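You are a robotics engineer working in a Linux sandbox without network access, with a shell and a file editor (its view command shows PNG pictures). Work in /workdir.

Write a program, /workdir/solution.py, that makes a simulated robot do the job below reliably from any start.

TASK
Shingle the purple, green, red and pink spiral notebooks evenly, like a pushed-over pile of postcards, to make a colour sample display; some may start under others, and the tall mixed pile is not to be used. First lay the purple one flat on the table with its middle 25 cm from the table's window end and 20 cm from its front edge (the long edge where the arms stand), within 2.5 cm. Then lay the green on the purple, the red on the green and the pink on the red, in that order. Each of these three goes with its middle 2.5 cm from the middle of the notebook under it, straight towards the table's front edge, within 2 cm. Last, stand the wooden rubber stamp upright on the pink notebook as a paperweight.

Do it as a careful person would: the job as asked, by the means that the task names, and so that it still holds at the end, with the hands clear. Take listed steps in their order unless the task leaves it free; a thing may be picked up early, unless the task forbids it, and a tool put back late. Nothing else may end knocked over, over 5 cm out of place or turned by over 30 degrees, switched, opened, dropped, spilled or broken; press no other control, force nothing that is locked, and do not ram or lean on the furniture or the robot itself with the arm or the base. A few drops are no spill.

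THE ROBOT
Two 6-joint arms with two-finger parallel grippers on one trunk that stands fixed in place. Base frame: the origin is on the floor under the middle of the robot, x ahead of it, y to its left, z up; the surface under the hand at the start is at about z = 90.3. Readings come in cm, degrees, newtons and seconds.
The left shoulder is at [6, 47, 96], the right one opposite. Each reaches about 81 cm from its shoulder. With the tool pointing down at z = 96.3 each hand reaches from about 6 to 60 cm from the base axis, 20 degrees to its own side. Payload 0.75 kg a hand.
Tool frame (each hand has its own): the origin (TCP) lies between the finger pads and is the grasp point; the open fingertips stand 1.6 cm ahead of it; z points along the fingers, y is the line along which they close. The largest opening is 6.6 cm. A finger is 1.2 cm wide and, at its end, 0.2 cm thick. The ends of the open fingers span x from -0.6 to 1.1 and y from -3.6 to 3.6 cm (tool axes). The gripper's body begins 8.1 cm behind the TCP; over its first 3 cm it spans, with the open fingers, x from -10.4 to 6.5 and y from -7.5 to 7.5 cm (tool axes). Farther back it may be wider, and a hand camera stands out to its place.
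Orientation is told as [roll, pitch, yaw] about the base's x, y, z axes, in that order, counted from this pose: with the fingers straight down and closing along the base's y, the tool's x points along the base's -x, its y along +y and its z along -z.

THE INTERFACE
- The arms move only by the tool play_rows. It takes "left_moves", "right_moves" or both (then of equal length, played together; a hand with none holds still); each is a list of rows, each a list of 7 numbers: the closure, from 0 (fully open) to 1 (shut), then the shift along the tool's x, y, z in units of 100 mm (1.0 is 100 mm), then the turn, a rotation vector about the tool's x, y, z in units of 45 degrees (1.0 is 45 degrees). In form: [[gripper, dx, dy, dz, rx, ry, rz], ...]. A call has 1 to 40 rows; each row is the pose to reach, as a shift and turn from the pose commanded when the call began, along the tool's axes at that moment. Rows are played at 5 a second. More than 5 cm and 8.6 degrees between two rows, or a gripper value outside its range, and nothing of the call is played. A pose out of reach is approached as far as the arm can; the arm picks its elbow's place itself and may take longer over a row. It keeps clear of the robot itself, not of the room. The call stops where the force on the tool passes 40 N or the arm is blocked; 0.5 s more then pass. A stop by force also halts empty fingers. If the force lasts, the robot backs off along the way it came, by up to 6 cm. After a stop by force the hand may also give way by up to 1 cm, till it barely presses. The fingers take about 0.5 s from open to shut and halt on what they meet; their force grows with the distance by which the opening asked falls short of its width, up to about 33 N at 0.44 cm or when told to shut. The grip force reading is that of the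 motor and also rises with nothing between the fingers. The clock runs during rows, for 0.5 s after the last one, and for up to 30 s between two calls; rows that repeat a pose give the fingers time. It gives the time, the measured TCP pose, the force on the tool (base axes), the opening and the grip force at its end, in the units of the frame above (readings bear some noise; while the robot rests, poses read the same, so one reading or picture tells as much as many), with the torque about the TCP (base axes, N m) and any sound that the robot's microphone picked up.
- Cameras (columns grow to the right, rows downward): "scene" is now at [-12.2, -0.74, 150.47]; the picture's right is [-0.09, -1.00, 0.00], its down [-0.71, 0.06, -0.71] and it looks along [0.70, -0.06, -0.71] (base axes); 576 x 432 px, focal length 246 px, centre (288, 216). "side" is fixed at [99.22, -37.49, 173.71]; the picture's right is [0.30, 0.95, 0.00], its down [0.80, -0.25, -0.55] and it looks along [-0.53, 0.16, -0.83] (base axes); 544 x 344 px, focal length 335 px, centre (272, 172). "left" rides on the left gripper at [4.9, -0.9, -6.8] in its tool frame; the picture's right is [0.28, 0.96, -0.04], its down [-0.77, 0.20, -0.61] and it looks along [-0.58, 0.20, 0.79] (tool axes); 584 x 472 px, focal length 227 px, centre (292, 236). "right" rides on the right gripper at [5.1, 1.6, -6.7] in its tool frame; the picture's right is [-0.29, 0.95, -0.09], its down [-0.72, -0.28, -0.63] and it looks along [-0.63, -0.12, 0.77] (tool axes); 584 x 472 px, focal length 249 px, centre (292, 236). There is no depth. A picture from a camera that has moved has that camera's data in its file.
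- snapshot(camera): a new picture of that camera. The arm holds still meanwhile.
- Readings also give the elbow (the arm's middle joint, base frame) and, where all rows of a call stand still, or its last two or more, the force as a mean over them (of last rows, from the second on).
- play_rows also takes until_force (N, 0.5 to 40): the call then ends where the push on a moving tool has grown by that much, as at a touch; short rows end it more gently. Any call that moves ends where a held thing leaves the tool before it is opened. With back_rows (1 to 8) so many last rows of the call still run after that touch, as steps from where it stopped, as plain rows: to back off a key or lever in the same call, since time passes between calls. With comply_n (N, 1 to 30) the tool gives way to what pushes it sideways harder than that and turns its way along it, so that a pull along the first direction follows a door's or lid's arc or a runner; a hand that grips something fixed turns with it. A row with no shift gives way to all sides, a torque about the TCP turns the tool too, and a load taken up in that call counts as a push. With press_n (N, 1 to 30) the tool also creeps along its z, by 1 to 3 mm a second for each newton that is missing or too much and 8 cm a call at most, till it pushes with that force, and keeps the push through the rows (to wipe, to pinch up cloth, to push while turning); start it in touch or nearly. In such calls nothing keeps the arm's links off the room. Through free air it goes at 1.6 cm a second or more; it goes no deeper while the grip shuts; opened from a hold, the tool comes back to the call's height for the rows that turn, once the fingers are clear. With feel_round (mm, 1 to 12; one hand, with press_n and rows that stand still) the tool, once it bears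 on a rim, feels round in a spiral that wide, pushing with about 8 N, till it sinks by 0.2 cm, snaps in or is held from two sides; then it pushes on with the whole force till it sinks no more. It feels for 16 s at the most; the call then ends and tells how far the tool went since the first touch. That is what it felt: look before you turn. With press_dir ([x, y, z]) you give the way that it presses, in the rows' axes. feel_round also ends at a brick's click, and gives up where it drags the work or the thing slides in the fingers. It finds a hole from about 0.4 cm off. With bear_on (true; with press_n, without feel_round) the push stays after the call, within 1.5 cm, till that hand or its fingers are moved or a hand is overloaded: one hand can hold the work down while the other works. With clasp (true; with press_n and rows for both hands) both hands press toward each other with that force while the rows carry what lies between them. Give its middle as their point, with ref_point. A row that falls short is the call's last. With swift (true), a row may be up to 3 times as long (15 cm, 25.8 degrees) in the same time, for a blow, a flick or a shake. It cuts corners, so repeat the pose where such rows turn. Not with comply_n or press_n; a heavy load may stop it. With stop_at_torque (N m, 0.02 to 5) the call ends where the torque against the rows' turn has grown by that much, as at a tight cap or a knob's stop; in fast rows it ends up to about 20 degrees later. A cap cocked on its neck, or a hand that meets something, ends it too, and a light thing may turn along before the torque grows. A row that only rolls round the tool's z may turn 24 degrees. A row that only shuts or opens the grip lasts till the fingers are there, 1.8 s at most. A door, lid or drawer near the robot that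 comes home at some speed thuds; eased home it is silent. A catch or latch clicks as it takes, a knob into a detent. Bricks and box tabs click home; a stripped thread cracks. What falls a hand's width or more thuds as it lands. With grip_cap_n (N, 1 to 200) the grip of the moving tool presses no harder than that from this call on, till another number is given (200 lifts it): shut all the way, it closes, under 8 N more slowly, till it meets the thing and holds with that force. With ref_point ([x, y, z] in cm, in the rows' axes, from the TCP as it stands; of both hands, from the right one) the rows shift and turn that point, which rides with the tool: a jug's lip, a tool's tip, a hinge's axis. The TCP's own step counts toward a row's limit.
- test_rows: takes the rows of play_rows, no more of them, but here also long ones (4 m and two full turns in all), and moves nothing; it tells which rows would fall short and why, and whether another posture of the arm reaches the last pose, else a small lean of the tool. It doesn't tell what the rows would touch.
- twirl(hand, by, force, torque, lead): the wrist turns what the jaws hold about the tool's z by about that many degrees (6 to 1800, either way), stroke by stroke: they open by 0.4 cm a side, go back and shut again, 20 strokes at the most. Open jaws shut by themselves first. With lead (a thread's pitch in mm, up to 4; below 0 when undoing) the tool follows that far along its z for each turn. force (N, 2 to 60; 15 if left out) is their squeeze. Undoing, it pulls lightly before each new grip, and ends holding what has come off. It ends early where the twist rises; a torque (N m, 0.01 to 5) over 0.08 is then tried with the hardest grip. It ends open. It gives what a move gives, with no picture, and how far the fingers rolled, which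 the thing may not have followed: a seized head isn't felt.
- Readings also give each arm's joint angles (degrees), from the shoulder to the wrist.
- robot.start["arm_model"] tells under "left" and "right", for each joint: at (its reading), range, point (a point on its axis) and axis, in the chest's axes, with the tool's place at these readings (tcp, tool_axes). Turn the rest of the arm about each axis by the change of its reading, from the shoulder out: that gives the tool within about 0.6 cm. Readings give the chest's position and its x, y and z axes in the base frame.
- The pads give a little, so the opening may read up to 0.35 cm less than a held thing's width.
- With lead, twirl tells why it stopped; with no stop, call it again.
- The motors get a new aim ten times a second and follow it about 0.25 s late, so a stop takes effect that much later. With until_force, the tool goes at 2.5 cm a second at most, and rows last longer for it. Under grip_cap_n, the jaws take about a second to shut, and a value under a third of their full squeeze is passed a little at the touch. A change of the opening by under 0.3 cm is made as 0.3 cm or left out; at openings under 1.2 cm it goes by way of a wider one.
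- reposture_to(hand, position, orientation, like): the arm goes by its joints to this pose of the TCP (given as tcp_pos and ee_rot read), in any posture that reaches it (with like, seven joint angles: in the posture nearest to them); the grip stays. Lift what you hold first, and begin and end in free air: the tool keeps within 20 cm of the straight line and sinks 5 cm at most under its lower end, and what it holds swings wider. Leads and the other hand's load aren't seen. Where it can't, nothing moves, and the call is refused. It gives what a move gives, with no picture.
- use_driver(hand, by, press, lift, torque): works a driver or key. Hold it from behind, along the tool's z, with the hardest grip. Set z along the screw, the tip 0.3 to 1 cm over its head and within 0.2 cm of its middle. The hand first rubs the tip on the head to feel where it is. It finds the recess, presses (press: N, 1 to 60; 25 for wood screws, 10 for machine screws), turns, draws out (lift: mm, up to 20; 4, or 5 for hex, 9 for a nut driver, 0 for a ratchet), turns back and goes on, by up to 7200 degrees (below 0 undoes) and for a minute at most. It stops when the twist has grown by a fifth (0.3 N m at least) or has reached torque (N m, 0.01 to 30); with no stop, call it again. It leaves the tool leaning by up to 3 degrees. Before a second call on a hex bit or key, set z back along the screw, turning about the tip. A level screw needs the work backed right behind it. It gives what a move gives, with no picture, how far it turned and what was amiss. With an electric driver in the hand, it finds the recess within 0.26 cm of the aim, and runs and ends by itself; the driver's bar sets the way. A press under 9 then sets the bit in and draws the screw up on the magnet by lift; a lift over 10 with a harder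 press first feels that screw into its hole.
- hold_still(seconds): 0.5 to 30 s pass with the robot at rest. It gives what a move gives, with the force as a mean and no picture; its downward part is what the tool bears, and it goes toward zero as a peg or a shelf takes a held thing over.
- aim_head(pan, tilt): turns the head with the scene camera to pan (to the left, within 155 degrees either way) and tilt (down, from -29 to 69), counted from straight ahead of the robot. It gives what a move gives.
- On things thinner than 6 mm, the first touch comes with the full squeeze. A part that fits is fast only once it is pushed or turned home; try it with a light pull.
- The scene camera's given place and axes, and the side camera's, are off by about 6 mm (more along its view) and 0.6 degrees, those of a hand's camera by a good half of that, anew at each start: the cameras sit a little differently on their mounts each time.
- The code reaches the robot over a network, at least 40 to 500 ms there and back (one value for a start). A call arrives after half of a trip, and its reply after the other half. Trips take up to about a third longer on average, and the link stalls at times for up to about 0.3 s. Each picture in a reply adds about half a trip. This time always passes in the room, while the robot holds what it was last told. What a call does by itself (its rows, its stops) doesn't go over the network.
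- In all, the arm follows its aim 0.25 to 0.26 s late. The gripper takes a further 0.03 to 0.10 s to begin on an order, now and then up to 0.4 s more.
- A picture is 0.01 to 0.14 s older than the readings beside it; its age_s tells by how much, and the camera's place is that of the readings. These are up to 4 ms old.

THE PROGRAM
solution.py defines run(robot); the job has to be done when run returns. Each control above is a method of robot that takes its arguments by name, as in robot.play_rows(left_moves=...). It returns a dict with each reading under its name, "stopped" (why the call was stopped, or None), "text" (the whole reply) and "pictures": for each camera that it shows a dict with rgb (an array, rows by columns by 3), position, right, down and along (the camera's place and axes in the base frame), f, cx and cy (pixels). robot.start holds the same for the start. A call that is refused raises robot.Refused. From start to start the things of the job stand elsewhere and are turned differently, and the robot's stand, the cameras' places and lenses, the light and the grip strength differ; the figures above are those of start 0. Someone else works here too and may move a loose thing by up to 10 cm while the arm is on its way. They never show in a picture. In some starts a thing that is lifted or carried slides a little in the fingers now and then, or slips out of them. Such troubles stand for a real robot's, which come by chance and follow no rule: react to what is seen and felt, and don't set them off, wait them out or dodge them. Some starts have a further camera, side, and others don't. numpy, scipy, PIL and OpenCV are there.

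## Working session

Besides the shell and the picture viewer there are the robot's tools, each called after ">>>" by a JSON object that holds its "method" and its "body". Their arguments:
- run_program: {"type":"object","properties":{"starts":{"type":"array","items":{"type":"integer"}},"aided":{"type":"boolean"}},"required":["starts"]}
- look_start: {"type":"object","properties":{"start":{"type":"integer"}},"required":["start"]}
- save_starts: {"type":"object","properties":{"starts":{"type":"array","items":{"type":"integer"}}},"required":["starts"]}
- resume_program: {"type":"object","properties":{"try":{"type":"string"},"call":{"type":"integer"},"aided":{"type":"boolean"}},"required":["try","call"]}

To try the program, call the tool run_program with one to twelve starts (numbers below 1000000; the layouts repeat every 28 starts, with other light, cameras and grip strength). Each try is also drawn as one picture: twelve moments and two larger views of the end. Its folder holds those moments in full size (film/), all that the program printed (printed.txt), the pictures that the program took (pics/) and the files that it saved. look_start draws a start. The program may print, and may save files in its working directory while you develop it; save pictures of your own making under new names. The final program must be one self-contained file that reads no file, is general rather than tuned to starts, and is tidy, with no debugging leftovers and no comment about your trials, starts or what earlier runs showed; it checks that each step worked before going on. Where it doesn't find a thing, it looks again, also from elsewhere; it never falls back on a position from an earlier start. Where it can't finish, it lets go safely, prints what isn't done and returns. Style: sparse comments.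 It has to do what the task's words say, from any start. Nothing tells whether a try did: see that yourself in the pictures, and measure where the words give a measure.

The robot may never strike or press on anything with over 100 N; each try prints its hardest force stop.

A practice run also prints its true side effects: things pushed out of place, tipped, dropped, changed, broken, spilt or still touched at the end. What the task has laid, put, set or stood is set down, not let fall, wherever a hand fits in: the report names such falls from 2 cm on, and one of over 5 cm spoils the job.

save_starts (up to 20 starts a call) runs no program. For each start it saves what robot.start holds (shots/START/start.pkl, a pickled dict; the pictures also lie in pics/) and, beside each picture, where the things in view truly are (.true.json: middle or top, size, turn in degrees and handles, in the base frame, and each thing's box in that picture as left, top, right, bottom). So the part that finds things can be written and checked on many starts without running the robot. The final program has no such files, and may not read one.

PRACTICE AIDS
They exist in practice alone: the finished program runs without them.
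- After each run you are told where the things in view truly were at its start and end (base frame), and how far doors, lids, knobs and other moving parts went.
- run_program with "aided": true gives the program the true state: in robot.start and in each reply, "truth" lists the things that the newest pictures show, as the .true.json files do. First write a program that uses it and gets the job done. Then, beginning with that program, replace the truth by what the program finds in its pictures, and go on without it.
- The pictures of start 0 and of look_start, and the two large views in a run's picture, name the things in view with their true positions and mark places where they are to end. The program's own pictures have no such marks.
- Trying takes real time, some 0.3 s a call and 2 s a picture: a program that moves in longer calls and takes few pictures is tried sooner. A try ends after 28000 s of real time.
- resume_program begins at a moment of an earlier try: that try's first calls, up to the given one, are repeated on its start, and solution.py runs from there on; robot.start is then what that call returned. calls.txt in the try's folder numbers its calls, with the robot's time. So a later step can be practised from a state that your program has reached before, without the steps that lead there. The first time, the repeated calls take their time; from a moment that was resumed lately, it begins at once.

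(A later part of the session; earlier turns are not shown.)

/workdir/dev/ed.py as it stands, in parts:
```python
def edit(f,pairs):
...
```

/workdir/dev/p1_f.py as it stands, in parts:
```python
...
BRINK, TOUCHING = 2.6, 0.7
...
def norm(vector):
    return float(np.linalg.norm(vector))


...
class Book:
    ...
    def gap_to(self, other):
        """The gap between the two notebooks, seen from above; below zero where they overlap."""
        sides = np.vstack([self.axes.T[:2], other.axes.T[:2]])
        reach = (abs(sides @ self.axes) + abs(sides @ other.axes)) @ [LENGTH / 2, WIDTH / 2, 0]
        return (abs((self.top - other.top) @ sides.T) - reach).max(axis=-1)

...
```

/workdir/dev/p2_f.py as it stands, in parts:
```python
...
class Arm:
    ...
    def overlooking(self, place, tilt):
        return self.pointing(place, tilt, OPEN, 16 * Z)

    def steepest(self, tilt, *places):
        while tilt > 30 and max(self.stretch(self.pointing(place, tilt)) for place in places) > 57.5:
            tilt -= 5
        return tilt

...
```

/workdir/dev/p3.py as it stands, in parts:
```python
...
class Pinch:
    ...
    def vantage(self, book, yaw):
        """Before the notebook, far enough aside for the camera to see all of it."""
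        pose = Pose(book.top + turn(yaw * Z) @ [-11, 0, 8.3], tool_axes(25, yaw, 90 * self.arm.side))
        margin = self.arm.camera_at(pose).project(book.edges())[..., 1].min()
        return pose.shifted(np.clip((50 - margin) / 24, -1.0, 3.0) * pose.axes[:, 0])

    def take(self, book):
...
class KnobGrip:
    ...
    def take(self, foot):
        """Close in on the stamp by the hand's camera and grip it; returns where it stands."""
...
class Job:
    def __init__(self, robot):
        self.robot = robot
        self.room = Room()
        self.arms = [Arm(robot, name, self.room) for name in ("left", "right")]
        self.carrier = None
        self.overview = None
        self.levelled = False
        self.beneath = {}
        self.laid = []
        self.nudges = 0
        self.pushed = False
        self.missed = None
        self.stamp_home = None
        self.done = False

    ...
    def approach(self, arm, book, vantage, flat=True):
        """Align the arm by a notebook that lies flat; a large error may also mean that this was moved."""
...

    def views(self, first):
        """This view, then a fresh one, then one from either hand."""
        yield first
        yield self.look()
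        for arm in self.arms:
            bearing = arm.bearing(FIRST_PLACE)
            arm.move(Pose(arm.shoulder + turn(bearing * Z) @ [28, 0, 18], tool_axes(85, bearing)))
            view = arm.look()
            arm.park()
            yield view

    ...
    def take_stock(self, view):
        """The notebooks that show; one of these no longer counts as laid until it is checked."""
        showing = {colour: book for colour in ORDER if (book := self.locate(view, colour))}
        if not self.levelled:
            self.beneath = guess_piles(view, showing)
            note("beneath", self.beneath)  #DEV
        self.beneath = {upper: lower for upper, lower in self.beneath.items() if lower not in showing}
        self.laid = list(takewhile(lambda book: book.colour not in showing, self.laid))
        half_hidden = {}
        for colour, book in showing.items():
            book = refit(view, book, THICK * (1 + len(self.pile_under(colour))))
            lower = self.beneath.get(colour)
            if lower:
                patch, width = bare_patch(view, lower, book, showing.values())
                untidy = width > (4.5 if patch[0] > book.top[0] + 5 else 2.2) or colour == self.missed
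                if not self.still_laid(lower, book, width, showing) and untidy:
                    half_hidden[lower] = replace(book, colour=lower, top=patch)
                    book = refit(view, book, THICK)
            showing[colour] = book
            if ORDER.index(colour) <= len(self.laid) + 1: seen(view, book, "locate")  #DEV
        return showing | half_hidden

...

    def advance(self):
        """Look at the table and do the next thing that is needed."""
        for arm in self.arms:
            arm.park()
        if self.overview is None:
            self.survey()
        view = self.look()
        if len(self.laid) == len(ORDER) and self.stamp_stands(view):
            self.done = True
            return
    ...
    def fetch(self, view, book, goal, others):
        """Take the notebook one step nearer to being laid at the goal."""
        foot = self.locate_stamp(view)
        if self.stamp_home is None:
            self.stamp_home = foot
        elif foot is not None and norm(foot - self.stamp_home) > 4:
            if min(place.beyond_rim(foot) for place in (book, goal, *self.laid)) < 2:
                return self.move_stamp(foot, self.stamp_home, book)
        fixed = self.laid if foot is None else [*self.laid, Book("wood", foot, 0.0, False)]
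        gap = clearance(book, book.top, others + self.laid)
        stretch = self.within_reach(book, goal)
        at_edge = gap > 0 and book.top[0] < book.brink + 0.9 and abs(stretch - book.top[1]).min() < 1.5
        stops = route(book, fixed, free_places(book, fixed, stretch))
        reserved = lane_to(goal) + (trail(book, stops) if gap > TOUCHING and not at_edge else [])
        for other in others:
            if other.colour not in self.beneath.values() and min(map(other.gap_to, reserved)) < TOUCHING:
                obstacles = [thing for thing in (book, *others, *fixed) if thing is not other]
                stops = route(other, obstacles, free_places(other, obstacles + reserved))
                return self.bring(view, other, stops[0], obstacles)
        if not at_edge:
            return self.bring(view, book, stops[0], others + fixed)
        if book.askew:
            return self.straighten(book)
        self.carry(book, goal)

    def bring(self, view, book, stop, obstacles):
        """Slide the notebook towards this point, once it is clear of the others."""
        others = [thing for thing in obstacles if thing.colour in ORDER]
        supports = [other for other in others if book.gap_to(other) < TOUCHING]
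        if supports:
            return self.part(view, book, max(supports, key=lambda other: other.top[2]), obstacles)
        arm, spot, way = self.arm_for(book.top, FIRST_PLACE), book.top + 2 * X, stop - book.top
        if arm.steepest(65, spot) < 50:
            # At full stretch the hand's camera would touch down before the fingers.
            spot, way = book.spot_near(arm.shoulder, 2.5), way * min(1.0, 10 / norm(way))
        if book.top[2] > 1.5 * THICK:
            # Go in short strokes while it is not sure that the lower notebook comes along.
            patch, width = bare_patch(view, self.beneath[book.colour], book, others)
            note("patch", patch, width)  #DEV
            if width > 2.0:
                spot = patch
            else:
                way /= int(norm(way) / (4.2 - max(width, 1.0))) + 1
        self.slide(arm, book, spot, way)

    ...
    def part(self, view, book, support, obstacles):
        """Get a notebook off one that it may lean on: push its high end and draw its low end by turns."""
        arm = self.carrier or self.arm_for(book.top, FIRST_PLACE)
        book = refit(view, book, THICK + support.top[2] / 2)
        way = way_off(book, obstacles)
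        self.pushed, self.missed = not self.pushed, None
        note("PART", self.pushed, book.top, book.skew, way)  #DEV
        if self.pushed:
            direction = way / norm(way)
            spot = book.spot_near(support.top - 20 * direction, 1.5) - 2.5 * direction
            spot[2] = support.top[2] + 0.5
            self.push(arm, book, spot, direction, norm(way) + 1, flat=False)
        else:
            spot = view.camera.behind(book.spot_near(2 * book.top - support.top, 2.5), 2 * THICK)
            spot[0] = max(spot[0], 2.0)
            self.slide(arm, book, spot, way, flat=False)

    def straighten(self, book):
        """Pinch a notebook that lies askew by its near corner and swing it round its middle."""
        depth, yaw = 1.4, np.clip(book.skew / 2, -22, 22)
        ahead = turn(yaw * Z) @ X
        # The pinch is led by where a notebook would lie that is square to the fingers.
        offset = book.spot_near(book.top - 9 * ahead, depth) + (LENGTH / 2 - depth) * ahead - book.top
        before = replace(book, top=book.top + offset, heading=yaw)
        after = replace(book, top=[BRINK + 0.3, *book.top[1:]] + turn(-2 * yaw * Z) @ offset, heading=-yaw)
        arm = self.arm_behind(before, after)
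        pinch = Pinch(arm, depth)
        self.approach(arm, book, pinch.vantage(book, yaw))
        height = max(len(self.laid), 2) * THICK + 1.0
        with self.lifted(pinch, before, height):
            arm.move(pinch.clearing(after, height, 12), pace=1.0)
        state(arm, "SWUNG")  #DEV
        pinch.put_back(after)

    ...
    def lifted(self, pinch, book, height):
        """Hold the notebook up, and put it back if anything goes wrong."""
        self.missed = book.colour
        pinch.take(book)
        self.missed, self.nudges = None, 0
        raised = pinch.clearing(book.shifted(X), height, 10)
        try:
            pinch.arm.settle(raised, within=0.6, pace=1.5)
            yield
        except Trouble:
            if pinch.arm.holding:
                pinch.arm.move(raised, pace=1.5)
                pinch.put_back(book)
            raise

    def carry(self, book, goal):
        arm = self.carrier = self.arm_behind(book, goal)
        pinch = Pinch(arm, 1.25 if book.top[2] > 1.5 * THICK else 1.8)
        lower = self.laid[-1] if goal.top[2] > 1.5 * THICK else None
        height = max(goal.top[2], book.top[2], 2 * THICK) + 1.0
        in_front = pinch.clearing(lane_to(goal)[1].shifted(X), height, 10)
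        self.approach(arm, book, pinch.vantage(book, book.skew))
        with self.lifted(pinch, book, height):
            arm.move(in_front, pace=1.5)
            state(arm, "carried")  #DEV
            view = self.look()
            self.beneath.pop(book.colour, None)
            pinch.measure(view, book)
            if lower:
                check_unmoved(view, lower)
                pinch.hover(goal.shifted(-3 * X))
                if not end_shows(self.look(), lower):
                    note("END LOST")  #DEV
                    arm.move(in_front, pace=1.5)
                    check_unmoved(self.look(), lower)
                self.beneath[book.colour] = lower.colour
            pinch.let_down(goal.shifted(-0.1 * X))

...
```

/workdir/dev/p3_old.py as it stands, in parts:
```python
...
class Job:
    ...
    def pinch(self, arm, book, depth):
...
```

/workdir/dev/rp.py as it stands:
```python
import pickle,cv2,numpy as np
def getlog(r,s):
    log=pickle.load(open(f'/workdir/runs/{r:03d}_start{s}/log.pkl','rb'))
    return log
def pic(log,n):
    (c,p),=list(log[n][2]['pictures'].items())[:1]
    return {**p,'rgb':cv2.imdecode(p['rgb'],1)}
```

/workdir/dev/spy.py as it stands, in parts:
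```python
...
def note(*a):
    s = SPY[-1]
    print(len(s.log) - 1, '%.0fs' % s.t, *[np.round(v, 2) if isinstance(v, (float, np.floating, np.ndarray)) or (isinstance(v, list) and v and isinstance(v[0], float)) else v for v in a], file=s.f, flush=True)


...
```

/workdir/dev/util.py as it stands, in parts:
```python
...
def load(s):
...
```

```bash
cd /workdir/dev; cat p1.py
```

```text
"""Shingle four spiral notebooks and stand the rubber stamp on top.

The notebooks are wider than the jaws, so each is slid over the table's front edge,
pinched by its faces and let down on the display from the lower finger.

Lengths are in cm and angles in degrees. The table frame has its origin on the top at the
front corner of the window end, x away from the front edge, y to the left and z up.
"""
from contextlib import contextmanager, suppress
from dataclasses import dataclass, replace
from functools import cached_property
from itertools import takewhile

import cv2
import numpy as np
from scipy import ndimage
from scipy.optimize import least_squares
from scipy.spatial.transform import Rotation

X, Y, Z = np.eye(3)

ORDER = ("purple", "green", "red", "pink")
LENGTH, WIDTH, THICK = 12.4, 8.0, 0.8
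FIRST_PLACE = np.array([20.0, -25.0, THICK])
SHINGLE_STEP = np.array([-2.5, 0.0, THICK])
BRINK, TOUCHING = 2.6, 0.7
FRONT = np.arange(-58.0, -9.0, 0.2)
MOST_STEPS, MOST_SETBACKS = 70, 9

COVER = (-6.0, 6.0, 3.7)
LABEL = (-4.65, -2.58, 2.33)
HUES = {"purple": (258, 335), "violet": (258, 304), "pink": (308, 344), "red": (344, 373),
        "green": (105, 178), "wood": (15, 46)}
USUAL_HUE = {"pink": 332.5, "red": 353.5}
ROUGH_HEIGHT, TABLE_THICK = 90.0, 2.2
BOOK_AREA, STAMP_AREA, CELL = (-10.0, 56.0, -62.0, 8.0), (1.5, 56.0, -62.0, -1.5), 0.34

KNOB_HEIGHT, KNOB_RADIUS = 6.3, 1.42
NECK_HEIGHT, NECK_RADIUS = 3.9, 0.62

DOWN = np.diag([-1.0, 1.0, -1.0])
FINGERTIP = np.array([0.3, 0.0, 1.6])
WRIST, SAG = 20.0, 0.3
OPEN = 6.6
FINGER = np.array([[[0.83, 3.42, 1.6], [1.46, 4.68, -1.4]], [[-0.12, 3.27, 1.6], [0.76, 3.27, 1.6]],
                   [[-1.15, 3.55, -1.3], [-0.12, 3.27, 1.6]]])
FINGER_EDGES = np.concatenate([FINGER, FINGER[:, ::-1] * [1, -1, 1]])


class Trouble(Exception):
    """A step did not work out."""


class Lost(Trouble):
    """A thing is not where it was."""


def turn(vector):
    return Rotation.from_rotvec(vector, degrees=True).as_matrix()


def turn_of(matrix):
    return Rotation.from_matrix(matrix).as_rotvec(degrees=True)


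def norm(vector):
    return float(np.linalg.norm(vector))


def wrap(angle, period=360.0):
    return (angle + period / 2) % period - period / 2


def square(middle, half):
    return middle[0] - half, middle[0] + half, middle[1] - half, middle[1] + half


def grid(area, height, cell):
    x, y = np.mgrid[area[0]:area[1]:cell, area[2]:area[3]:cell]
    return np.dstack([x, y, np.full_like(x, height)])


def peak(points, score):
    return points.reshape(-1, 3)[score.argmax()]


def box_edges(near, far, half):
    corners = np.array([[far, half, 0], [far, -half, 0], [near, -half, 0], [near, half, 0]])
    return np.stack([corners, np.roll(corners, -1, axis=0)], axis=1)


@dataclass(frozen=True, eq=False)
class Camera:
    position: np.ndarray
    axes: np.ndarray
    focal: float
    centre: np.ndarray

    @classmethod
    def of(cls, picture):
        axes = np.column_stack([picture["right"], picture["down"], picture["along"]])
        centre = np.array([picture["cx"], picture["cy"]]) - 0.5
        return cls(np.array(picture["position"], float), axes, picture["f"], centre)

    def within(self, origin, axes):
        return replace(self, position=axes.T @ (self.position - origin), axes=axes.T @ self.axes)

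    def carried(self, origin, axes):
        return replace(self, position=origin + axes @ self.position, axes=axes @ self.axes)

    def project(self, points):
        local = (points - self.position) @ self.axes
        return local[..., :2] / np.maximum(local[..., 2:], 0.5) * self.focal + self.centre

    def sample(self, image, points):
        return cv2.remap(image, self.project(points).astype(np.float32), None, cv2.INTER_LINEAR)

    def behind(self, point, height):
        """The point at this height on the same line of sight."""
        ray = point - self.position
        return point + ray * (height - point[..., 2:]) / ray[..., 2:]


class View:
    """A picture with its camera in the table frame; drift is how far the light shifts the reddish hues."""

    def __init__(self, rgb, camera, drift=0.0):
        self.rgb = cv2.GaussianBlur(np.asarray(rgb, np.float32), (0, 0), 0.6)
        self.camera, self.drift = camera, drift

    @cached_property
    def white(self):
        table = self.camera.sample(self.rgb, grid((1, 66, -66, -1), 0.0, 0.5)).reshape(-1, 3)
        table = table[table.min(axis=1) > np.maximum(0.55 * table.max(axis=1), 25)]
        if len(table) < 50:
            return np.percentile(self.rgb, 85, axis=(0, 1)).astype(np.float32) + 1
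        table = table[table[:, 1] > 0.6 * np.percentile(table[:, 1], 80)]
        unclipped = table[table.max(axis=1) < 250]
        if len(unclipped) > 0.03 * len(table):
            table = unclipped
        return np.median(table, axis=0)

    @cached_property
    def brightness(self):
        return (self.rgb / self.white).max(axis=2)

    @cached_property
    def paleness(self):
        saturation = self.hue_and_chroma[1] / (self.brightness + 0.01)
        return np.clip((0.4 - saturation) / 0.2, 0, 1)

    @cached_property
    def hue_and_chroma(self):
        balanced = self.rgb / self.white
        # Burnt-out parts of the table have lost the colour cast.
        chroma = np.minimum(np.ptp(balanced, axis=2), 2 * np.ptp(self.rgb, axis=2) / self.white.mean())
        return cv2.cvtColor(balanced, cv2.COLOR_RGB2HSV)[..., 0], chroma

    def drift_by(self, book):
        """The drift as this notebook shows it."""
        if book.colour not in USUAL_HUE:
            return self.drift
        hue, chroma = self.hue_and_chroma
        corners = self.camera.project(book.edges()[:4, 0]).astype(np.int32)
        inside = cv2.fillConvexPoly(np.zeros_like(hue), corners, 1.0)
        drifts = wrap(hue[inside * chroma > 0.25] - USUAL_HUE[book.colour])
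        drifts = drifts[abs(drifts - self.drift) < 15]
        return float(np.median(drifts)) if len(drifts) > 50 else self.drift

    def tint(self, colour):
        hue, chroma = self.hue_and_chroma
        low, high = HUES[colour]
        drift = 0.0 if colour in ("green", "wood") else self.drift
        outside = np.abs(wrap(hue - drift - (low + high) / 2)) - (high - low) / 2
        return np.clip(0.5 - outside / 6, 0, 1) * chroma

    def mask(self, colour):
        return np.clip((self.tint(colour) - 0.07) / 0.12, 0, 1)


def normals_of(segments):
    along = segments[:, 1] - segments[:, 0]
    return along[:, ::-1] * [1, -1] / (np.linalg.norm(along, axis=1, keepdims=True) + 1e-9)


def find_steps(image, segments, reach, least, count):
    """Where the image falls most steeply across each segment, and whether it falls enough."""
    along = np.linspace(0.1, 0.9, count)[:, None]
    bases = segments[:, None, 0] * (1 - along) + segments[:, None, 1] * along
    across = np.arange(-1.5 * reach - 2, 1.5 * reach + 2.1, 0.25)
    lines = bases[:, :, None] + across[:, None] * normals_of(segments)[:, None, None]
    values = ndimage.map_coordinates(image, [lines[..., 1], lines[..., 0]], order=1, mode="nearest")
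    blur = 4 * max(0.8, reach / 6)
    fall = -2.5 * blur * ndimage.gaussian_filter1d(values, blur, order=1, mode="nearest")
    fall[..., np.abs(across) > reach] = 0
    best = fall.argmax(axis=2)
    points = np.take_along_axis(lines, best[..., None, None], axis=2)[:, :, 0]
    inside = ((points > 3) & (points < np.array(image.shape[::-1]) - 4)).all(axis=2)
    return points, inside & (fall.max(axis=2) > least) & (np.abs(across[best]) < reach - 0.2)


def fit_edges(outline, spread, stages, count=20, guess=0.0):
    """Fit the parameters of outline(), which gives pixel segments, to edges in images.

    Returns the parameters and the share of each segment that lies on an edge.
    """
    spread = np.array(spread, float)
    found = np.zeros(len(spread)) + guess

    def gaps(parameters):
        segments = outline(parameters)
        return np.einsum("ijk,ik->ij", points - segments[:, None, 0], normals_of(segments))

    for image, reach, least in stages:
        points, seen = find_steps(image, outline(found), reach, least, count)
        scale = max(0.5, reach / 6)
        found = least_squares(lambda p: np.append(gaps(p)[seen] / scale, p / spread), found,
                              loss="cauchy", x_scale=spread, max_nfev=25).x
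    return found, (seen & (np.abs(gaps(found)) < 1.2)).mean(axis=1)


@dataclass(frozen=True, eq=False)
class Book:
    """A notebook: the middle of its cover, and the heading from its label to its other end."""
    colour: str
    top: np.ndarray
    heading: float
    labelled: bool
    slope: float = 0.0

    @property
    def skew(self):
        return wrap(self.heading, 180.0)

    @property
    def askew(self):
        return abs(self.skew) > 15

    @property
    def ahead(self):
        return turn(self.skew * Z) @ X

    @property
    def near_edge(self):
        return self.top - self.ahead * LENGTH / 2

    @property
    def wrist_place(self):
        return self.near_edge - WRIST * self.ahead

    @property
    def brink(self):
        """How near the front edge the middle must lie for a finger to get underneath."""
        return np.interp(abs(self.skew), [65, 90], [BRINK, 1.2])

    @property
    def axes(self):
        return turn(self.slope * Y) @ turn(self.heading * Z)

    def edges(self):
        boxes = [box_edges(*COVER)] + [box_edges(*LABEL)[:, ::-1]] * self.labelled
        return self.top + np.concatenate(boxes) @ self.axes.T

    def shifted(self, by, heading=0.0):
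        return replace(self, top=self.top + by, heading=self.heading + heading)

    def squared_at(self, top):
        return self.shifted(top - self.top, -self.skew)

    def gap_to(self, other):
        """The gap between the two notebooks, seen from above; below zero where they overlap."""
        sides = np.vstack([self.axes.T[:2], other.axes.T[:2]])
        reach = (abs(sides @ self.axes) + abs(sides @ other.axes)) @ [LENGTH / 2, WIDTH / 2, 0]
        return (abs((self.top - other.top) @ sides.T) - reach).max(axis=-1)

    def spot_near(self, point, inset):
        half = np.array([LENGTH / 2 - inset, WIDTH / 2 - inset, 0])
        return self.top + self.axes @ np.clip((point - self.top) @ self.axes, -half, half)

    def beyond_rim(self, points):
        local = abs((points - self.top) @ self.axes)
        return np.maximum(local[..., 0] - LENGTH / 2, local[..., 1] - WIDTH / 2)


def find_table(picture, height):
    """Origin and axes of the table frame in the base frame for a top at this height, or None."""
    camera = Camera.of(picture)
    grey = cv2.GaussianBlur(np.asarray(picture["rgb"], np.float32).mean(axis=2), (0, 0), 0.6)
    points = grid((5.0, 95.0, -45.0, 65.0), height, 0.5)
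    grey = np.minimum(grey / np.float32(np.percentile(camera.sample(grey, points), 85) + 1e-3), 0.7)

    def corner(yaw):
        top = camera.sample(grey, points @ turn(yaw * Z).T)
        ahead = ndimage.gaussian_filter1d(top, 1.5, axis=0, order=1)
        aside = -ndimage.gaussian_filter1d(top, 1.5, axis=1, order=1)
        score = np.minimum(ndimage.uniform_filter1d(ahead, 81, axis=1, origin=40, mode="constant"),
                           ndimage.uniform_filter1d(aside, 61, axis=0, origin=-30, mode="constant"))
        return score.max(), yaw, turn(yaw * Z) @ (peak(points, score) + 1.5 * X)

    _, yaw, origin = max((corner(yaw) for yaw in np.arange(-20.0, 20.1, 1.0)), key=lambda c: c[0])
    # The head looks at the front face, so the outline there is the underside's edge.
    edges = np.array([[[0, -60, -TABLE_THICK], [0, 0, -TABLE_THICK]], [[0, 0, 0], [55, 0, 0]]])

    def frame(p):
        return origin + [p[0], p[1], 0], turn((yaw + p[2]) * Z)

    def outline(p):
        return camera.within(*frame(p)).project(np.stack([edges[0], edges[1] @ turn(p[3] * Z)]))

    found, share = fit_edges(outline, (3, 3, 3, 2), [(grey, 6, 0.1), (grey, 3, 0.1)], count=50)
    return frame(found) if share.min() > 0.35 else None


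PATTERN_GRID = grid((-8.5, 8.51, -8.5, 8.51), 0.0, CELL)


def cover_pattern(heading):
    """Weights over a notebook's plain half, labelled half, label and surroundings."""
    along, across, _ = np.moveaxis(PATTERN_GRID @ turn(heading * Z), 2, 0)

    def inside(box, margin=0.0):
        return (along > box[0] - margin) & (along < box[1] + margin) & (abs(across) < box[2] + margin)

    cover = inside(COVER) & ~inside(LABEL, 0.2)
    parts = cover & (along > 0), cover & (along < -1), inside(LABEL, -0.2), inside(COVER, 1.0) & ~inside(COVER)
    return [(part / part.sum()).astype(np.float32) for part in parts]


def mean_under(image, weights):
    return cv2.filter2D(image, -1, weights, borderType=cv2.BORDER_CONSTANT)


def find_book(view, colour, height):
    """The notebook of this colour if most of its cover shows, else None."""
    points = grid(BOOK_AREA, height, CELL)
    own, violet = (view.camera.sample(view.mask(name), points) for name in (colour, "violet"))
    pale = view.camera.sample(view.paleness, points)
    # The purple cover is half violet and half nearly pink.
    near_half = 0.2 * own + 0.8 * violet if colour == "purple" else own - violet
    foreign = own + 8 * violet if colour == "pink" else own
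    best, book = 0.58, None
    find_book.score = 0  #DEV
    for heading in range(0, 360, 9):
        far, near, label, around = cover_pattern(heading)
        blank, stained = mean_under(pale, label), mean_under((1 - own) * (1 - pale), label)
        filled = 0.4 * mean_under(own, far) + 0.6 * mean_under(near_half, near)
        score = filled * (0.9 + 0.1 * blank - 0.3 * stained) - 0.3 * mean_under(foreign, around)
        find_book.score = max(find_book.score, score.max())  #DEV
        if score.max() > best:
            labelled = bool(blank.flat[score.argmax()] > 0.5)
            find_book.blank = blank.flat[score.argmax()]  #DEV
            best, book = score.max(), Book(colour, peak(points, score), float(heading), labelled)
    return book and track_book(view, book)


def track_book(view, book):
    """The notebook's place in the head's view, from a near guess; None if it is not there."""
    def outline(p):
        moved = book.shifted([p[0], p[1], 0], p[2])
        return view.camera.project(moved.top + (1 + p[3]) * (moved.edges() - moved.top))

    tint, spread = view.tint(book.colour), (2, 2, 10, 0.01)
    found, _ = fit_edges(lambda p: outline(p)[:4], spread, [(tint, 7, 0.05), (tint, 4, 0.05)])
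    found, share = fit_edges(outline, spread, [(tint, 3.5, 0.05), (tint, 2.5, 0.05)], guess=found)
    track_book.share = share  #DEV
    fits = max(share.mean(), share[:4].mean()) > 0.45 and abs(found[3]) < 0.2
    return book.shifted([found[0], found[1], 0], found[2]) if fits else None


def edge_shares(view, book):
    """How much of an end and of a side of the notebook shows just where it is expected."""
    _, seen = find_steps(view.tint(book.colour), view.camera.project(book.edges()[:4]), 3, 0.05, 20)
    note("shares", book.colour, seen.mean(axis=1))  #DEV
    return seen.mean(axis=1).reshape(2, 2).max(axis=0)


def lies_there(view, book):
    return edge_shares(view, book).min() > 0.4


def end_shows(view, book):
    return edge_shares(view, book)[0] > 0.75


def refit(view, book, height):
    book = replace(book, top=view.camera.behind(book.top, height))
    return track_book(view, book) or book


def bare_patch(view, colour, upper, others):
    """Middle and width of the widest part that shows of the notebook under this one."""
    cell = 0.2
    points = grid(square(upper.top, 15), upper.top[2], cell)
    beyond = upper.beyond_rim(points)
    tint = view.camera.sample(view.tint(colour), points)
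    for book in upper, *others:
        tint *= book.beyond_rim(view.camera.behind(points, book.top[2])) > 0
    bare = tint > np.maximum(0.4 * ndimage.maximum_filter(tint, 15), 0.06)
    depth = ndimage.distance_transform_edt(bare, cell)
    depth[beyond > 1.5 * depth + 1] = 0
    middle = peak(points, ndimage.gaussian_filter(depth, 4))
    return view.camera.behind(middle, upper.top[2] - THICK), 2 * depth.max()


def guess_piles(view, showing):
    """For each notebook that shows, the hidden one that peeps out from under it."""
    beneath = {}
    for colour in ORDER:
        uppers = [book for book in showing.values() if book.colour not in beneath]
        if uppers and colour not in showing:
            upper = max(uppers, key=lambda book: bare_patch(view, colour, book, showing.values())[1])
            beneath[upper.colour] = colour
    return beneath


def mount_by_fingers(view, mount):
    """A hand camera's true place in the tool frame, from the outline of the open fingers."""
    def shifted(p):
        return replace(mount, position=mount.position + p)

    dark = 1 - np.minimum(view.brightness, 0.7)
    found, share = fit_edges(lambda p: shifted(p).project(FINGER_EDGES), (0.3, 0.3, 0.3),
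                             [(dark, reach, 0.08) for reach in (28, 12, 4)], count=12)
    mount_by_fingers.info = found, share  #DEV
    return shifted(found) if min(share[:3].mean(), share[3:].mean()) > 0.6 else None


def error_by_book(view, pose, book):
    """Shift and turn from this pose to the true one, by the hand's view of a known notebook, or None."""
    view.drift = view.drift_by(book)
    mount = view.camera.within(pose.position, pose.axes)
    edges, spread = book.edges(), (1, 1, 1, 3, 3, 3)
    tint, mask = view.tint(book.colour), view.mask(book.colour)

    def outline(p):
        return mount.carried(pose.position + p[:3], turn(p[3:]) @ pose.axes).project(edges)

    shifts = grid(square((0, 0), 7), 0.0, 0.5).reshape(-1, 1, 3) @ view.camera.axes.T
    far, near, label, around = cover_pattern(book.heading)
    weights = far + near - around - 0.3 * book.labelled * label
    score = view.camera.sample(2 * mask - 1, book.top + PATTERN_GRID.reshape(-1, 3) - shifts) @ weights.ravel()
    stages = [(mask, reach, 0.3) for reach in (30, 16, 7)] + [(tint, reach, 0.06) for reach in (4, 2.5)]
    found, share = fit_edges(outline, spread, stages, guess=np.r_[peak(shifts, score), 0, 0, 0])
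    error_by_book.coarse = peak(shifts, score)  #DEV
    error_by_book.info = found, share, edges, mount.carried(pose.position + found[:3], turn(found[3:]) @ pose.axes)  #DEV
    # The spiral may hide one edge.
    return found if np.sort(share)[1:].mean() > 0.65 else None


def handle_edges(foot, eye):
    """The outline of the stamp's neck and knob as seen from this point."""
    neck, knob = foot + NECK_HEIGHT * Z, foot + KNOB_HEIGHT * Z
    right = np.cross(knob - eye, Z)
    up = np.cross(right, knob - eye)
    right, up = right / norm(right), up / norm(up)
    arc = [knob + KNOB_RADIUS * (np.sin(a) * right + np.cos(a) * up) for a in np.radians(np.linspace(-108, 108, 10))]
    points = np.array([neck - NECK_RADIUS * right, *arc, neck + NECK_RADIUS * right])
    return np.stack([points[:-1], points[1:]], axis=1)


def find_stamp(view, floor=0.0, area=STAMP_AREA, doubt=0.01):
    """The foot of the upright stamp, or None; doubt is how far off the floor's height may be."""
    points, wood = grid(area, floor, 0.25), view.mask("wood")

    def at(height):
        return view.camera.sample(wood, points + height * Z)

    knob = at(KNOB_HEIGHT)
    handle = np.mean([at(height) for height in np.linspace(2.0, KNOB_HEIGHT + 1.0, 8)], axis=0)
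    score = handle - 0.4 * (np.roll(knob, 12, axis=1) + np.roll(knob, -12, axis=1) + at(KNOB_HEIGHT + 2.6))
    score = ndimage.gaussian_filter(score, 1.2)
    find_stamp.score = score.max()  #DEV
    if score.max() < 0.5:
        return None
    foot = peak(points, score)
    edges = handle_edges(foot, view.camera.position)
    size = view.camera.focal / norm(foot + KNOB_HEIGHT * Z - view.camera.position)
    found, share = fit_edges(lambda p: view.camera.project(edges + p), (1.5, 1.5, doubt),
                             [(view.tint("wood"), max(2.5, part * size), 0.04) for part in (0.6, 0.3, 0.1)], count=4)
    find_stamp.info = found, share.mean(), view.camera.project(edges + found)  #DEV
    return foot + found
```

```bash
cd /workdir; ls; ls -d */ | head -20; ls tries 2>/dev/null | tail -5; d=$(ls -d tries/039* | head -1); echo $d; ls $d | head; cat dev/fin.py; cat dev/build.py
```

```text
dev
pics
runs
shots
solution.py
start0
dev/
pics/
runs/
shots/
start0/

dev
pics
runs
shots
solution.py
start0
# true end state of aided runs, in the true table frame
import sys,glob,re
from p2 import *
from rp import *
np.set_printoptions(precision=1,suppress=True,linewidth=220)
A=[]
for d in sorted(sum([glob.glob(f'/workdir/runs/{int(r):03d}_*') for r in sys.argv[1:]],[])):
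    r,s=map(int,re.findall(r'\d+',d));log=getlog(r,s)
    tr=log[0][2]['truth'];tab=[t for t in tr if 'table' in t['name']][0];zt=tab['top'][2]
    top=sorted([t for t in tr if t['name']=='spiral notebook' and zt+.7<t['centre'][2]<zt+2],key=lambda t:t['centre'][1])
    v=np.array(top[1]['centre'])-top[0]['centre'];v[2]=0;v/=norm(v);u=np.array([v[1],-v[0],0]);O=np.array(tab['top'])-28*u+25*v;R=np.column_stack([u,v,Z]);yaw=np.degrees(np.arctan2(u[1],u[0]))
    T=[(t['name'][0],R.T@(t['centre']-O),wrap(t['yaw']-yaw+90,180),t['tilt']) for t in log[-1][2]['truth'] if t['name'] in('spiral notebook','rubber stamp') and (R.T@(t['centre']-O))[1]>-62]
    T.sort(key=lambda t:t[1][2]);prev=np.array([22.5,-25,0]);out=[]
    for t in T[:4]:
        e=t[1]-prev+[2.5,0,0];prev=t[1];out.append('(%.1f %.1f y%.0f t%d)'%(*e[:2],t[2],t[3]));A.append([*e[:2],t[2]])
    print(r,s,*out,'stamp',T[-1][1]-prev,T[-1][3])
print(np.mean(A,0).round(2).tolist(),np.std(A,0).round(2).tolist())
import sys,re
dev=len(sys.argv)>1
s=''
for f in ('p1','p2','p3'):
    for l in open(f'/workdir/dev/{f}.py'):
        if re.match(r'from p\d import',l): continue
        if l.rstrip().endswith('#DEV') and not dev: continue
        s+=l
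if dev: s+=open('/workdir/dev/spy.py').read()
for f in sys.argv[2:]: s+=open(f).read()
open('/workdir/solution.py','w').write(s)
compile(s,'solution.py','exec');print(len(s.splitlines()),'lines')ls: cannot access 'tries/039*': No such file or directory
```

```bash
cd /workdir; python3 - <<'E'
import json,glob,numpy as np
rows=[]
for d in sorted(glob.glob('shots/*')):
    f=glob.glob(d+'/pics/*scene*.true.json')
    if not f: continue
    t=json.load(open(f[0]))
    if not rows: print(str(t)[:600])
    break
E
```

```text
{'time_s': 0.0, 'things': [{'name': 'spiral notebook', 'centre': [39.7, -28.6, 91.5], 'size': [8.0, 12.4, 0.7], 'yaw': -91.0, 'tilt': 0, 'foot_top_z': [91.1, 91.8], 'box': [340, 212, 375, 242]}, {'name': 'packing table window end', 'top': [55.8, -15.6, 90.3], 'size': [44.0, 52.0], 'yaw': -91.0}, {'name': 'spiral notebook', 'centre': [41.2, -28.7, 90.7], 'size': [8.0, 12.4, 0.7], 'yaw': -91.0, 'tilt': 0, 'foot_top_z': [90.3, 91.0]}, {'name': 'spiral notebook', 'centre': [40.0, -1.6, 91.5], 'size': [8.0, 12.4, 0.7], 'yaw': -91.0, 'tilt': 0, 'foot_top_z': [91.1, 91.8], 'box': [261, 215, 287, 247]
```

```bash
cd /workdir; python3 - <<'E'
import json,glob,numpy as np
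rows=[]
for d in sorted(glob.glob('shots/*')):
    f=glob.glob(d+'/pics/*scene*.true.json')
    if not f: continue
    t=json.load(open(f[0]))['things']
    tab=[x for x in t if 'table' in x['name']][0];zt=tab['top'][2]
    nb=[x for x in t if x['name']=='spiral notebook']
    up=[x for x in nb if zt+.7<x['centre'][2]<zt+1.6]; lo=[x for x in nb if x['centre'][2]<zt+.7]
    for u in up:
        if not lo: continue
        l=min(lo,key=lambda l:np.linalg.norm(np.subtract(l['centre'],u['centre'])))
        dd=np.subtract(l['centre'],u['centre'])
        rows.append((round(float(np.hypot(*dd[:2])),1),u['size'][0],u['size'][1]))
from collections import Counter
print(Counter(rows))
E
ls runs | tail -3; ls runs/039_*526* | head; cat dev/rp.py | head -30
```

```text
Counter({(1.5, 8.0, 12.4): 93, (1.6, 8.0, 12.4): 27})
039_start535
040_start526
041_start526
calls.txt
film
film.png
pics
printed.txt
solution.py
import pickle,cv2,numpy as np
def getlog(r,s):
    log=pickle.load(open(f'/workdir/runs/{r:03d}_start{s}/log.pkl','rb'))
    return log
def pic(log,n):
    (c,p),=list(log[n][2]['pictures'].items())[:1]
    return {**p,'rgb':cv2.imdecode(p['rgb'],1)}
```

```bash
cd /workdir/dev; cat ed.py; echo ----; cat res.py; echo ----; cat r519.py; echo ----; cat e6.py; echo ---; cat spy.py; echo ---; cat lg.sh; cat ../runs/039_start526/printed.txt; wc -l ../runs/039_start526/calls.txt
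```

```text
def edit(f,pairs):
    s=open(f).read()
    for a,b in pairs:
        if isinstance(a,tuple):
            assert s.count(a[0])==1,a
            i=s.index(a[0]);j=s.index(a[1],i);s=s[:i]+b+s[j:]
        else:
            assert s.count(a)==1,a
            s=s.replace(a,b)
    open(f,'w').write(s)
----


_spy_init = Spy.__init__
def spy_init(s, robot):
    _spy_init(s, robot)
    o = dict(robot.hold_still(seconds=0.5))
    o["pictures"] = {c: robot.snapshot(camera=c)["pictures"][c] for c in ("left", "right")}
    o.setdefault("arm_model", {'left': {'at': [61.14, 22.77, 0.0, 56.41, 0.0, 101.74, 61.07], 'range': [[-175.0, 175.0], [-104.0, 70.0], [0.0, 0.0], [2.0, 178.0], [-175.0, 175.0], [-105.0, 126.0], [-175.0, 175.0]], 'point': [[6.0, 47.0, -4.8], [6.0, 47.0, 0.0], [6.0, 47.0, 0.0], [14.25, 32.02, 25.36], [23.73, 14.81, 29.11], [28.48, 6.21, 30.99], [28.39, 6.36, 20.51]], 'axis': [[0.0, 0.0, -1.0], [0.8758, 0.4826, 0.0], [0.0, 0.0, 0.0], [0.8758, 0.4826, 0.0], [-0.474, 0.8603, -0.1877], [0.8758, 0.4826, 0.0], [0.0077, -0.0141, 0.9999]], 'slides': [False, False, False, False, False, False, False], 'tcp': [28.33, 6.49, 11.01], 'tool_axes': [[-1.0, 0.0004, 0.0069], [0.0005, 0.9999, 0.0141], [-0.0069, 0.0141, -0.9999]]}, 'right': {'at': [38.76, -0.01, 0.0, 87.75, 0.1, 92.92, 38.69], 'range': [[-175.0, 175.0], [-104.0, 70.0], [0.0, 0.0], [2.0, 178.0], [-175.0, 175.0], [-105.0, 126.0], [-175.0, 175.0]], 'point': [[6.0, -47.0, -4.81], [6.0, -47.0, 0.0], [6.0, -47.0, 0.0], [10.64, -43.27, 30.0], [26.22, -30.76, 30.79], [34.01, -24.51, 31.18], [33.91, -24.57, 20.71]], 'axis': [[0.0, 0.0, 1.0], [-0.6261, 0.7798, 0.0], [0.0, 0.0, 0.0], [-0.6261, 0.7798, 0.0], [0.7791, 0.6256, 0.0394], [-0.6261, 0.7797, 0.0018], [-0.01, -0.0058, -0.9999]], 'slides': [False, False, False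, False, False, False, False], 'tcp': [33.82, -24.62, 11.21], 'tool_axes': [[-1.0, -0.0005, 0.0092], [-0.0006, 1.0, -0.0058], [-0.0092, -0.0058, -0.9999]]}})
    o.setdefault("chest position", [0.02, -0.0, 96.01])
    s.start = o
Spy.__init__ = spy_init
----


MOST_STEPS = STEPS
_init = Job.__init__
def init(job, robot):
    _init(job, robot)
    y = 4.2; R = turn(y * Z)
    robot.frame = np.array([52.1, -3.3, 89.7]) + R @ [-28, 25, 0], R
    job.survey()
    job.level([job.locate(job.look(), "pink")])
    job.carrier = arm = job.arms[1]
    arm.park()
    book = job.locate(job.look(), "pink")
    job.approach(arm, book, arm.overlooking(book.top, 60))
    job.laid = [Book("purple", np.array([20.05, -25.1, .8]), 2., True), Book("green", np.array([17.55, -25.1, 1.6]), 2., True),
                Book("red", np.array([15.05, -25.3, 2.4]), 2., True)]
    job.beneath = {"red": "green", "green": "purple"}
    job.stamp_home = job.locate_stamp(job.look(job.overview))
Job.__init__ = init
----


# practice only: lay each notebook far off and askew once
MOST_STEPS, MOST_SETBACKS = 75, 7
_carry, _check = Job.carry, check_unmoved
_done, _cried = {}, set()
def _stand_ins(book, yaw, top, swing):
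    ahead = turn(yaw * Z) @ X
    offset = book.spot_near(book.top - 6 * ahead, 1.4) + (LENGTH / 2 - 1.4) * ahead - book.top
    return replace(book, top=book.top + offset, heading=yaw), replace(book, top=top + turn(swing * Z) @ offset, heading=yaw + swing)
def _bad(job, book, goal):
    if book.colour in _done or goal.top[0] < 8 or book.colour not in VICTIMS:
        return _carry(job, book, goal)
    seed = int(abs(sum(job.robot.start['left_tcp_pos'])) * 100) + ORDER.index(book.colour) + SALT
    rnd = np.random.RandomState(seed); _done[book.colour] = 1
    top = goal.top + turn(rnd.uniform(0, 360) * Z) @ X * rnd.uniform(4, 10)
    top[0] = np.clip(top[0], 8, 23)
    want = rnd.choice([-1, 1]) * rnd.uniform(15, 80)
    piled = book.top[2] > 1.2
    arm = job.arm_for(book.top); pinch = Pinch(arm, 1.4)
    if job.arms[1].shoulder[1] + 21 > book.top[1]: piled = True
    if abs(want) > 40 and not piled:
        y = -np.sign(want) * 20
        before, after = _stand_ins(book, y, np.array([2.7, *book.top[1:]]), -2 * y)
        job.approach(arm, book, pinch.vantage(book, y)); pinch.take(before)
        arm.move(*(pinch.clearing(p, 3.4, 12) for p in (before, after)), pace=1.0); pinch.put_back(after); arm.park()
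        book = job.locate(job.look(), book.colour)
    arm = job.carrier = job.arm_behind(book, book.squared_at(top)); pinch = Pinch(arm, 1.4)
    rest = np.clip((want - book.skew) / 2, -22, 22)
    y0, y1 = (0 if piled else -rest), (np.clip(2 * rest, -35, 35) if piled else rest)
    for _ in range(12):
        before, after = _stand_ins(book, y0, top, y1 - y0)
        if arm.stretch(pinch.pose(before, 0, 12)) > 58.5: y0 += 4 * -arm.side
        if arm.stretch(pinch.pose(after, 5, 25)) > 58.5: y1 += 4 * -arm.side
    job.approach(arm, book, pinch.vantage(book, y0)); pinch.take(before)
    h = max(goal.top[2], 1.6) + 1.5
    arm.settle(pinch.clearing(before, h, 10), within=0.6, pace=1.5)
    arm.move(pinch.clearing(after, h + 1, 22), pace=1.5)
    job.beneath.pop(book.colour, None)
    if job.laid: job.beneath[book.colour] = job.laid[-1].colour
    level = top[2] - THICK
    arm.settle(pinch.clearing(after, level + 1.2, 25), pace=1.0, within=0.4)
    low = pinch.pose(after, max(level + 0.8, 1.8), 45, OPEN)
    arm.move(pinch.clearing(after, level + 0.8, 25, 1.6), low, pace=0.35)
    arm.move(low.shifted(-4 * after.ahead), pace=0.5); arm.move(low.shifted(-6 * after.ahead + 4 * Z))
    note("TWIST vandal", book.colour, top, book.skew + y1 - y0)
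Job.carry = _bad
def check_unmoved(view, book):
    held = any(SPY[-1].log[-2][2].get(n + "_opening", 9) < 3.5 for n in ("left", "right"))
    if CRY and held and book.colour not in _cried:
        _cried.add(book.colour); raise Lost("practice")
    _check(view, book)
---


import pickle, time
np.set_printoptions(precision=2, suppress=True, linewidth=250)
SPY = []


class Spy:
    def __init__(s, robot):
        s.r = robot; s.start = robot.start; s.log = []; s.f = open('notes.txt', 'w'); s.t = 0; s.frame = None; s.before = None
        SPY.append(s); s.add('start', {}, robot.start); s.cpu = time.process_time()

    def things(s, o):
        tr = o.get('truth') or []
        if s.frame is None and tr:
            tab = [t for t in tr if 'table' in t['name']][0]; zt = tab['top'][2]
            top = sorted([t for t in tr if t['name'] == 'spiral notebook' and zt + .7 < t['centre'][2] < zt + 2], key=lambda t: t['centre'][1])
            if len(top) == 2:
                v = np.array(top[1]['centre']) - top[0]['centre']; v[2] = 0; v /= np.linalg.norm(v); u = np.array([v[1], -v[0], 0])
                s.frame = np.array(tab['top']) - 28 * u + 25 * v, np.column_stack([u, v, Z])
                note('true frame', s.frame[0], np.degrees(np.arctan2(u[1], u[0])))
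        if s.frame is None: return []
        yaw = np.degrees(np.arctan2(s.frame[1][1, 0], s.frame[1][0, 0]))
        return [(t['name'][0], s.frame[1].T @ (np.array(t['centre']) - s.frame[0]), wrap(t['yaw'] - yaw + 90, 180), t['tilt']) for t in tr if t['name'] in ('spiral notebook', 'rubber stamp') and (s.frame[1].T @ (np.array(t['centre']) - s.frame[0]))[1] > -62]

    def add(s, name, k, o):
        s.t = o.get('time_s', s.t)
        keep = dict(o)
        keep['pictures'] = {c: {**p, 'rgb': cv2.imencode('.png', np.ascontiguousarray(p['rgb']))[1]} for c, p in (o.get('pictures') or {}).items()}
        s.log.append((name, k, keep))
        if o.get('stopped'): note('STOPPED', o['stopped'])
        for w in ('thud', 'sound', 'hear'):
            if w in o.get('text', '') and name != 'start':
                note('SOUND', [l for l in o['text'].splitlines() if w in l]); break
        if o.get('pictures'):
            s.now = s.things(o)
            new = [t for t in s.now if not any(norm(t[1] - b[1]) < .25 and abs(t[2] - b[2]) < 2 and t[0] == b[0] for b in s.before or [])]
            s.before = (s.before or [])[-40:] + new
            if new: note('   truth', *[f"{t[0]}{t[1].round(1)} y{t[2]:.0f} t{t[3]}" for t in new])

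    def __getattr__(s, name):
        f = getattr(s.r, name)
        if name == 'Refused': return f
        def call(**k):
            o = f(**k); s.add(name, k, o); return o
        return call

    def save(s):
        note('cpu', time.process_time() - s.cpu); s.f.close()
        pickle.dump(s.log, open('log.pkl', 'wb'))


def note(*a):
    s = SPY[-1]
    print(len(s.log) - 1, '%.0fs' % s.t, *[np.round(v, 2) if isinstance(v, (float, np.floating, np.ndarray)) or (isinstance(v, list) and v and isinstance(v[0], float)) else v for v in a], file=s.f, flush=True)


def state(arm, tag):
    o = arm.reply
    note(tag, arm.name, 'tip', arm.pose.tip, 'F', o[arm.name + '_wrist_force'], 'open', o[arm.name + '_opening'])


def draw(view, segments):
    k = 2
    im = cv2.resize(view.rgb.clip(0, 255).astype(np.uint8)[..., ::-1], None, fx=k, fy=k)
    for a, b in segments:
        cv2.line(im, tuple(np.clip((a + .5) * k, -9999, 9999).astype(int).tolist()), tuple(np.clip((b + .5) * k, -9999, 9999).astype(int).tolist()), (0, 255, 255), 1)
    cv2.imwrite('d%03d.jpg' % (len(SPY[-1].log) - 1), im)


def seen(view, book, tag):
    near = sorted([t for t in SPY[-1].now if t[0] == 's'], key=lambda t: norm((t[1] + .4 * Z - book.top) * [1, 1, 3]))
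    err = ('err', book.top - .4 * Z - near[0][1], wrap(book.heading - near[0][2], 180)) if near else ()
    note(tag, book.colour, book.top, book.heading, track_book.share, *err)
    draw(view, view.camera.project(book.edges()))
---
#!/bin/bash
# lg.sh rundir-prefix [from] [to] [extra regex]
for d in /workdir/runs/$1*; do echo "== $(basename $d)"; grep -E "truth|PART|SWUNG|TROUBLE|LOST|SOUND|STOPPED|TWIST${4:+|$4}" $d/notes.txt | awk -v f=${2:-0} -v t=${3:-9999} '$1>=f && $1<=t' | tr -s ' ' | sed -E 's/^([0-9]+) [0-9]+s (truth )?/\1 /; s/\[ /[/g; s/ \]/]/g; s/ t0//g; s/ F \[.*\] open/ o/; s/ \[[01]\.[0-9]* [01]\.[0-9]* [01]\.[0-9]* [01]\.[0-9 .]*\] err.*//; s/([0-9]\.[0-9])[0-9]/\1/g; s/PART (.)[a-z]* \[[^]]*\] [^ ]*/PART\1/; s/SWUNG (.).* o/SWUNG\1 /' | cut -c1-130 | paste -sd'|'; done
Setback: the pinch missed the red notebook
Not done: laying the red notebook, laying the pink notebook, standing the stamp on top.
1253 ../runs/039_start526/calls.txt
```

```bash
cd /workdir/dev; python3 - <<'E'
from ed import edit
edit('p3.py',[
("""        self.pushed = False
        self.missed = None
""","""        self.partings = 0
        self.missed = []
"""),
("""    def views(self, first):
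""",'''    def face(self, pinch, book, yaw):
        """Align the arm for a pinch; its camera is first calibrated with the table behind the fingers."""
        arm = pinch.arm
        if arm.true_mount is None:
            self.approach(arm, book, arm.overlooking(book.top, arm.steepest(65, book.top)))
        self.approach(arm, book, pinch.vantage(book, yaw))

    def views(self, first):
'''),
(" or colour == self.missed\n"," or self.missed.count(colour) > 1\n"),
("""    def advance(self):
""",'''    @property
    def leaning_gap(self):
        """A notebook this near another may lean on it, unless parting them was tried in vain."""
        return TOUCHING if self.partings < 2 else -0.3

    def advance(self):
'''),
("if gap > TOUCHING and not at_edge else","if gap > self.leaning_gap and not at_edge else"),
("""if book.gap_to(other) < TOUCHING]
        if supports:
            return self.part(view, book, max(supports, key=lambda other: other.top[2]), obstacles)
""","""if book.gap_to(other) < self.leaning_gap]
        self.partings = self.partings + 1 if supports else 0
        if supports:
            return self.part(view, book, max(supports, key=lambda other: other.top[2]), obstacles)
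"""),
("""        self.pushed, self.missed = not self.pushed, None
        note("PART", self.pushed, book.top, book.skew, way)  #DEV
        if self.pushed:
""","""        self.missed.clear()
        note("PART", bool(self.partings % 2), book.top, book.skew, way)  #DEV
        if self.partings % 2:
"""),
("        self.approach(arm, book, pinch.vantage(book, yaw))\n        height","        self.face(pinch, book, yaw)\n        height"),
("""        self.missed = book.colour
        pinch.take(book)
        self.missed, self.nudges = None, 0
""","""        self.missed.append(book.colour)
        pinch.take(book)
        self.missed, self.nudges, self.partings = [], 0, 0
"""),
("        self.approach(arm, book, pinch.vantage(book, book.skew))\n","        self.face(pinch, book, book.skew)\n"),
])
E
python3 build.py dev; ls ../runs | cut -c1-3 | uniq -c | tr '\n' ' '
```

```text
1393 lines
      1 004       1 005       1 006       1 007       4 008       6 009       2 010       2 011       4 012       6 013       6 014       5 015       4 016       4 017       1 018       1 019       1 020       3 021       3 022       6 023       7 025       4 026      10 027       1 028       1 029       1 030       1 031       1 032       1 033       3 034       3 035       3 036       3 037       2 038      10 039       1 040       1 041 
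```

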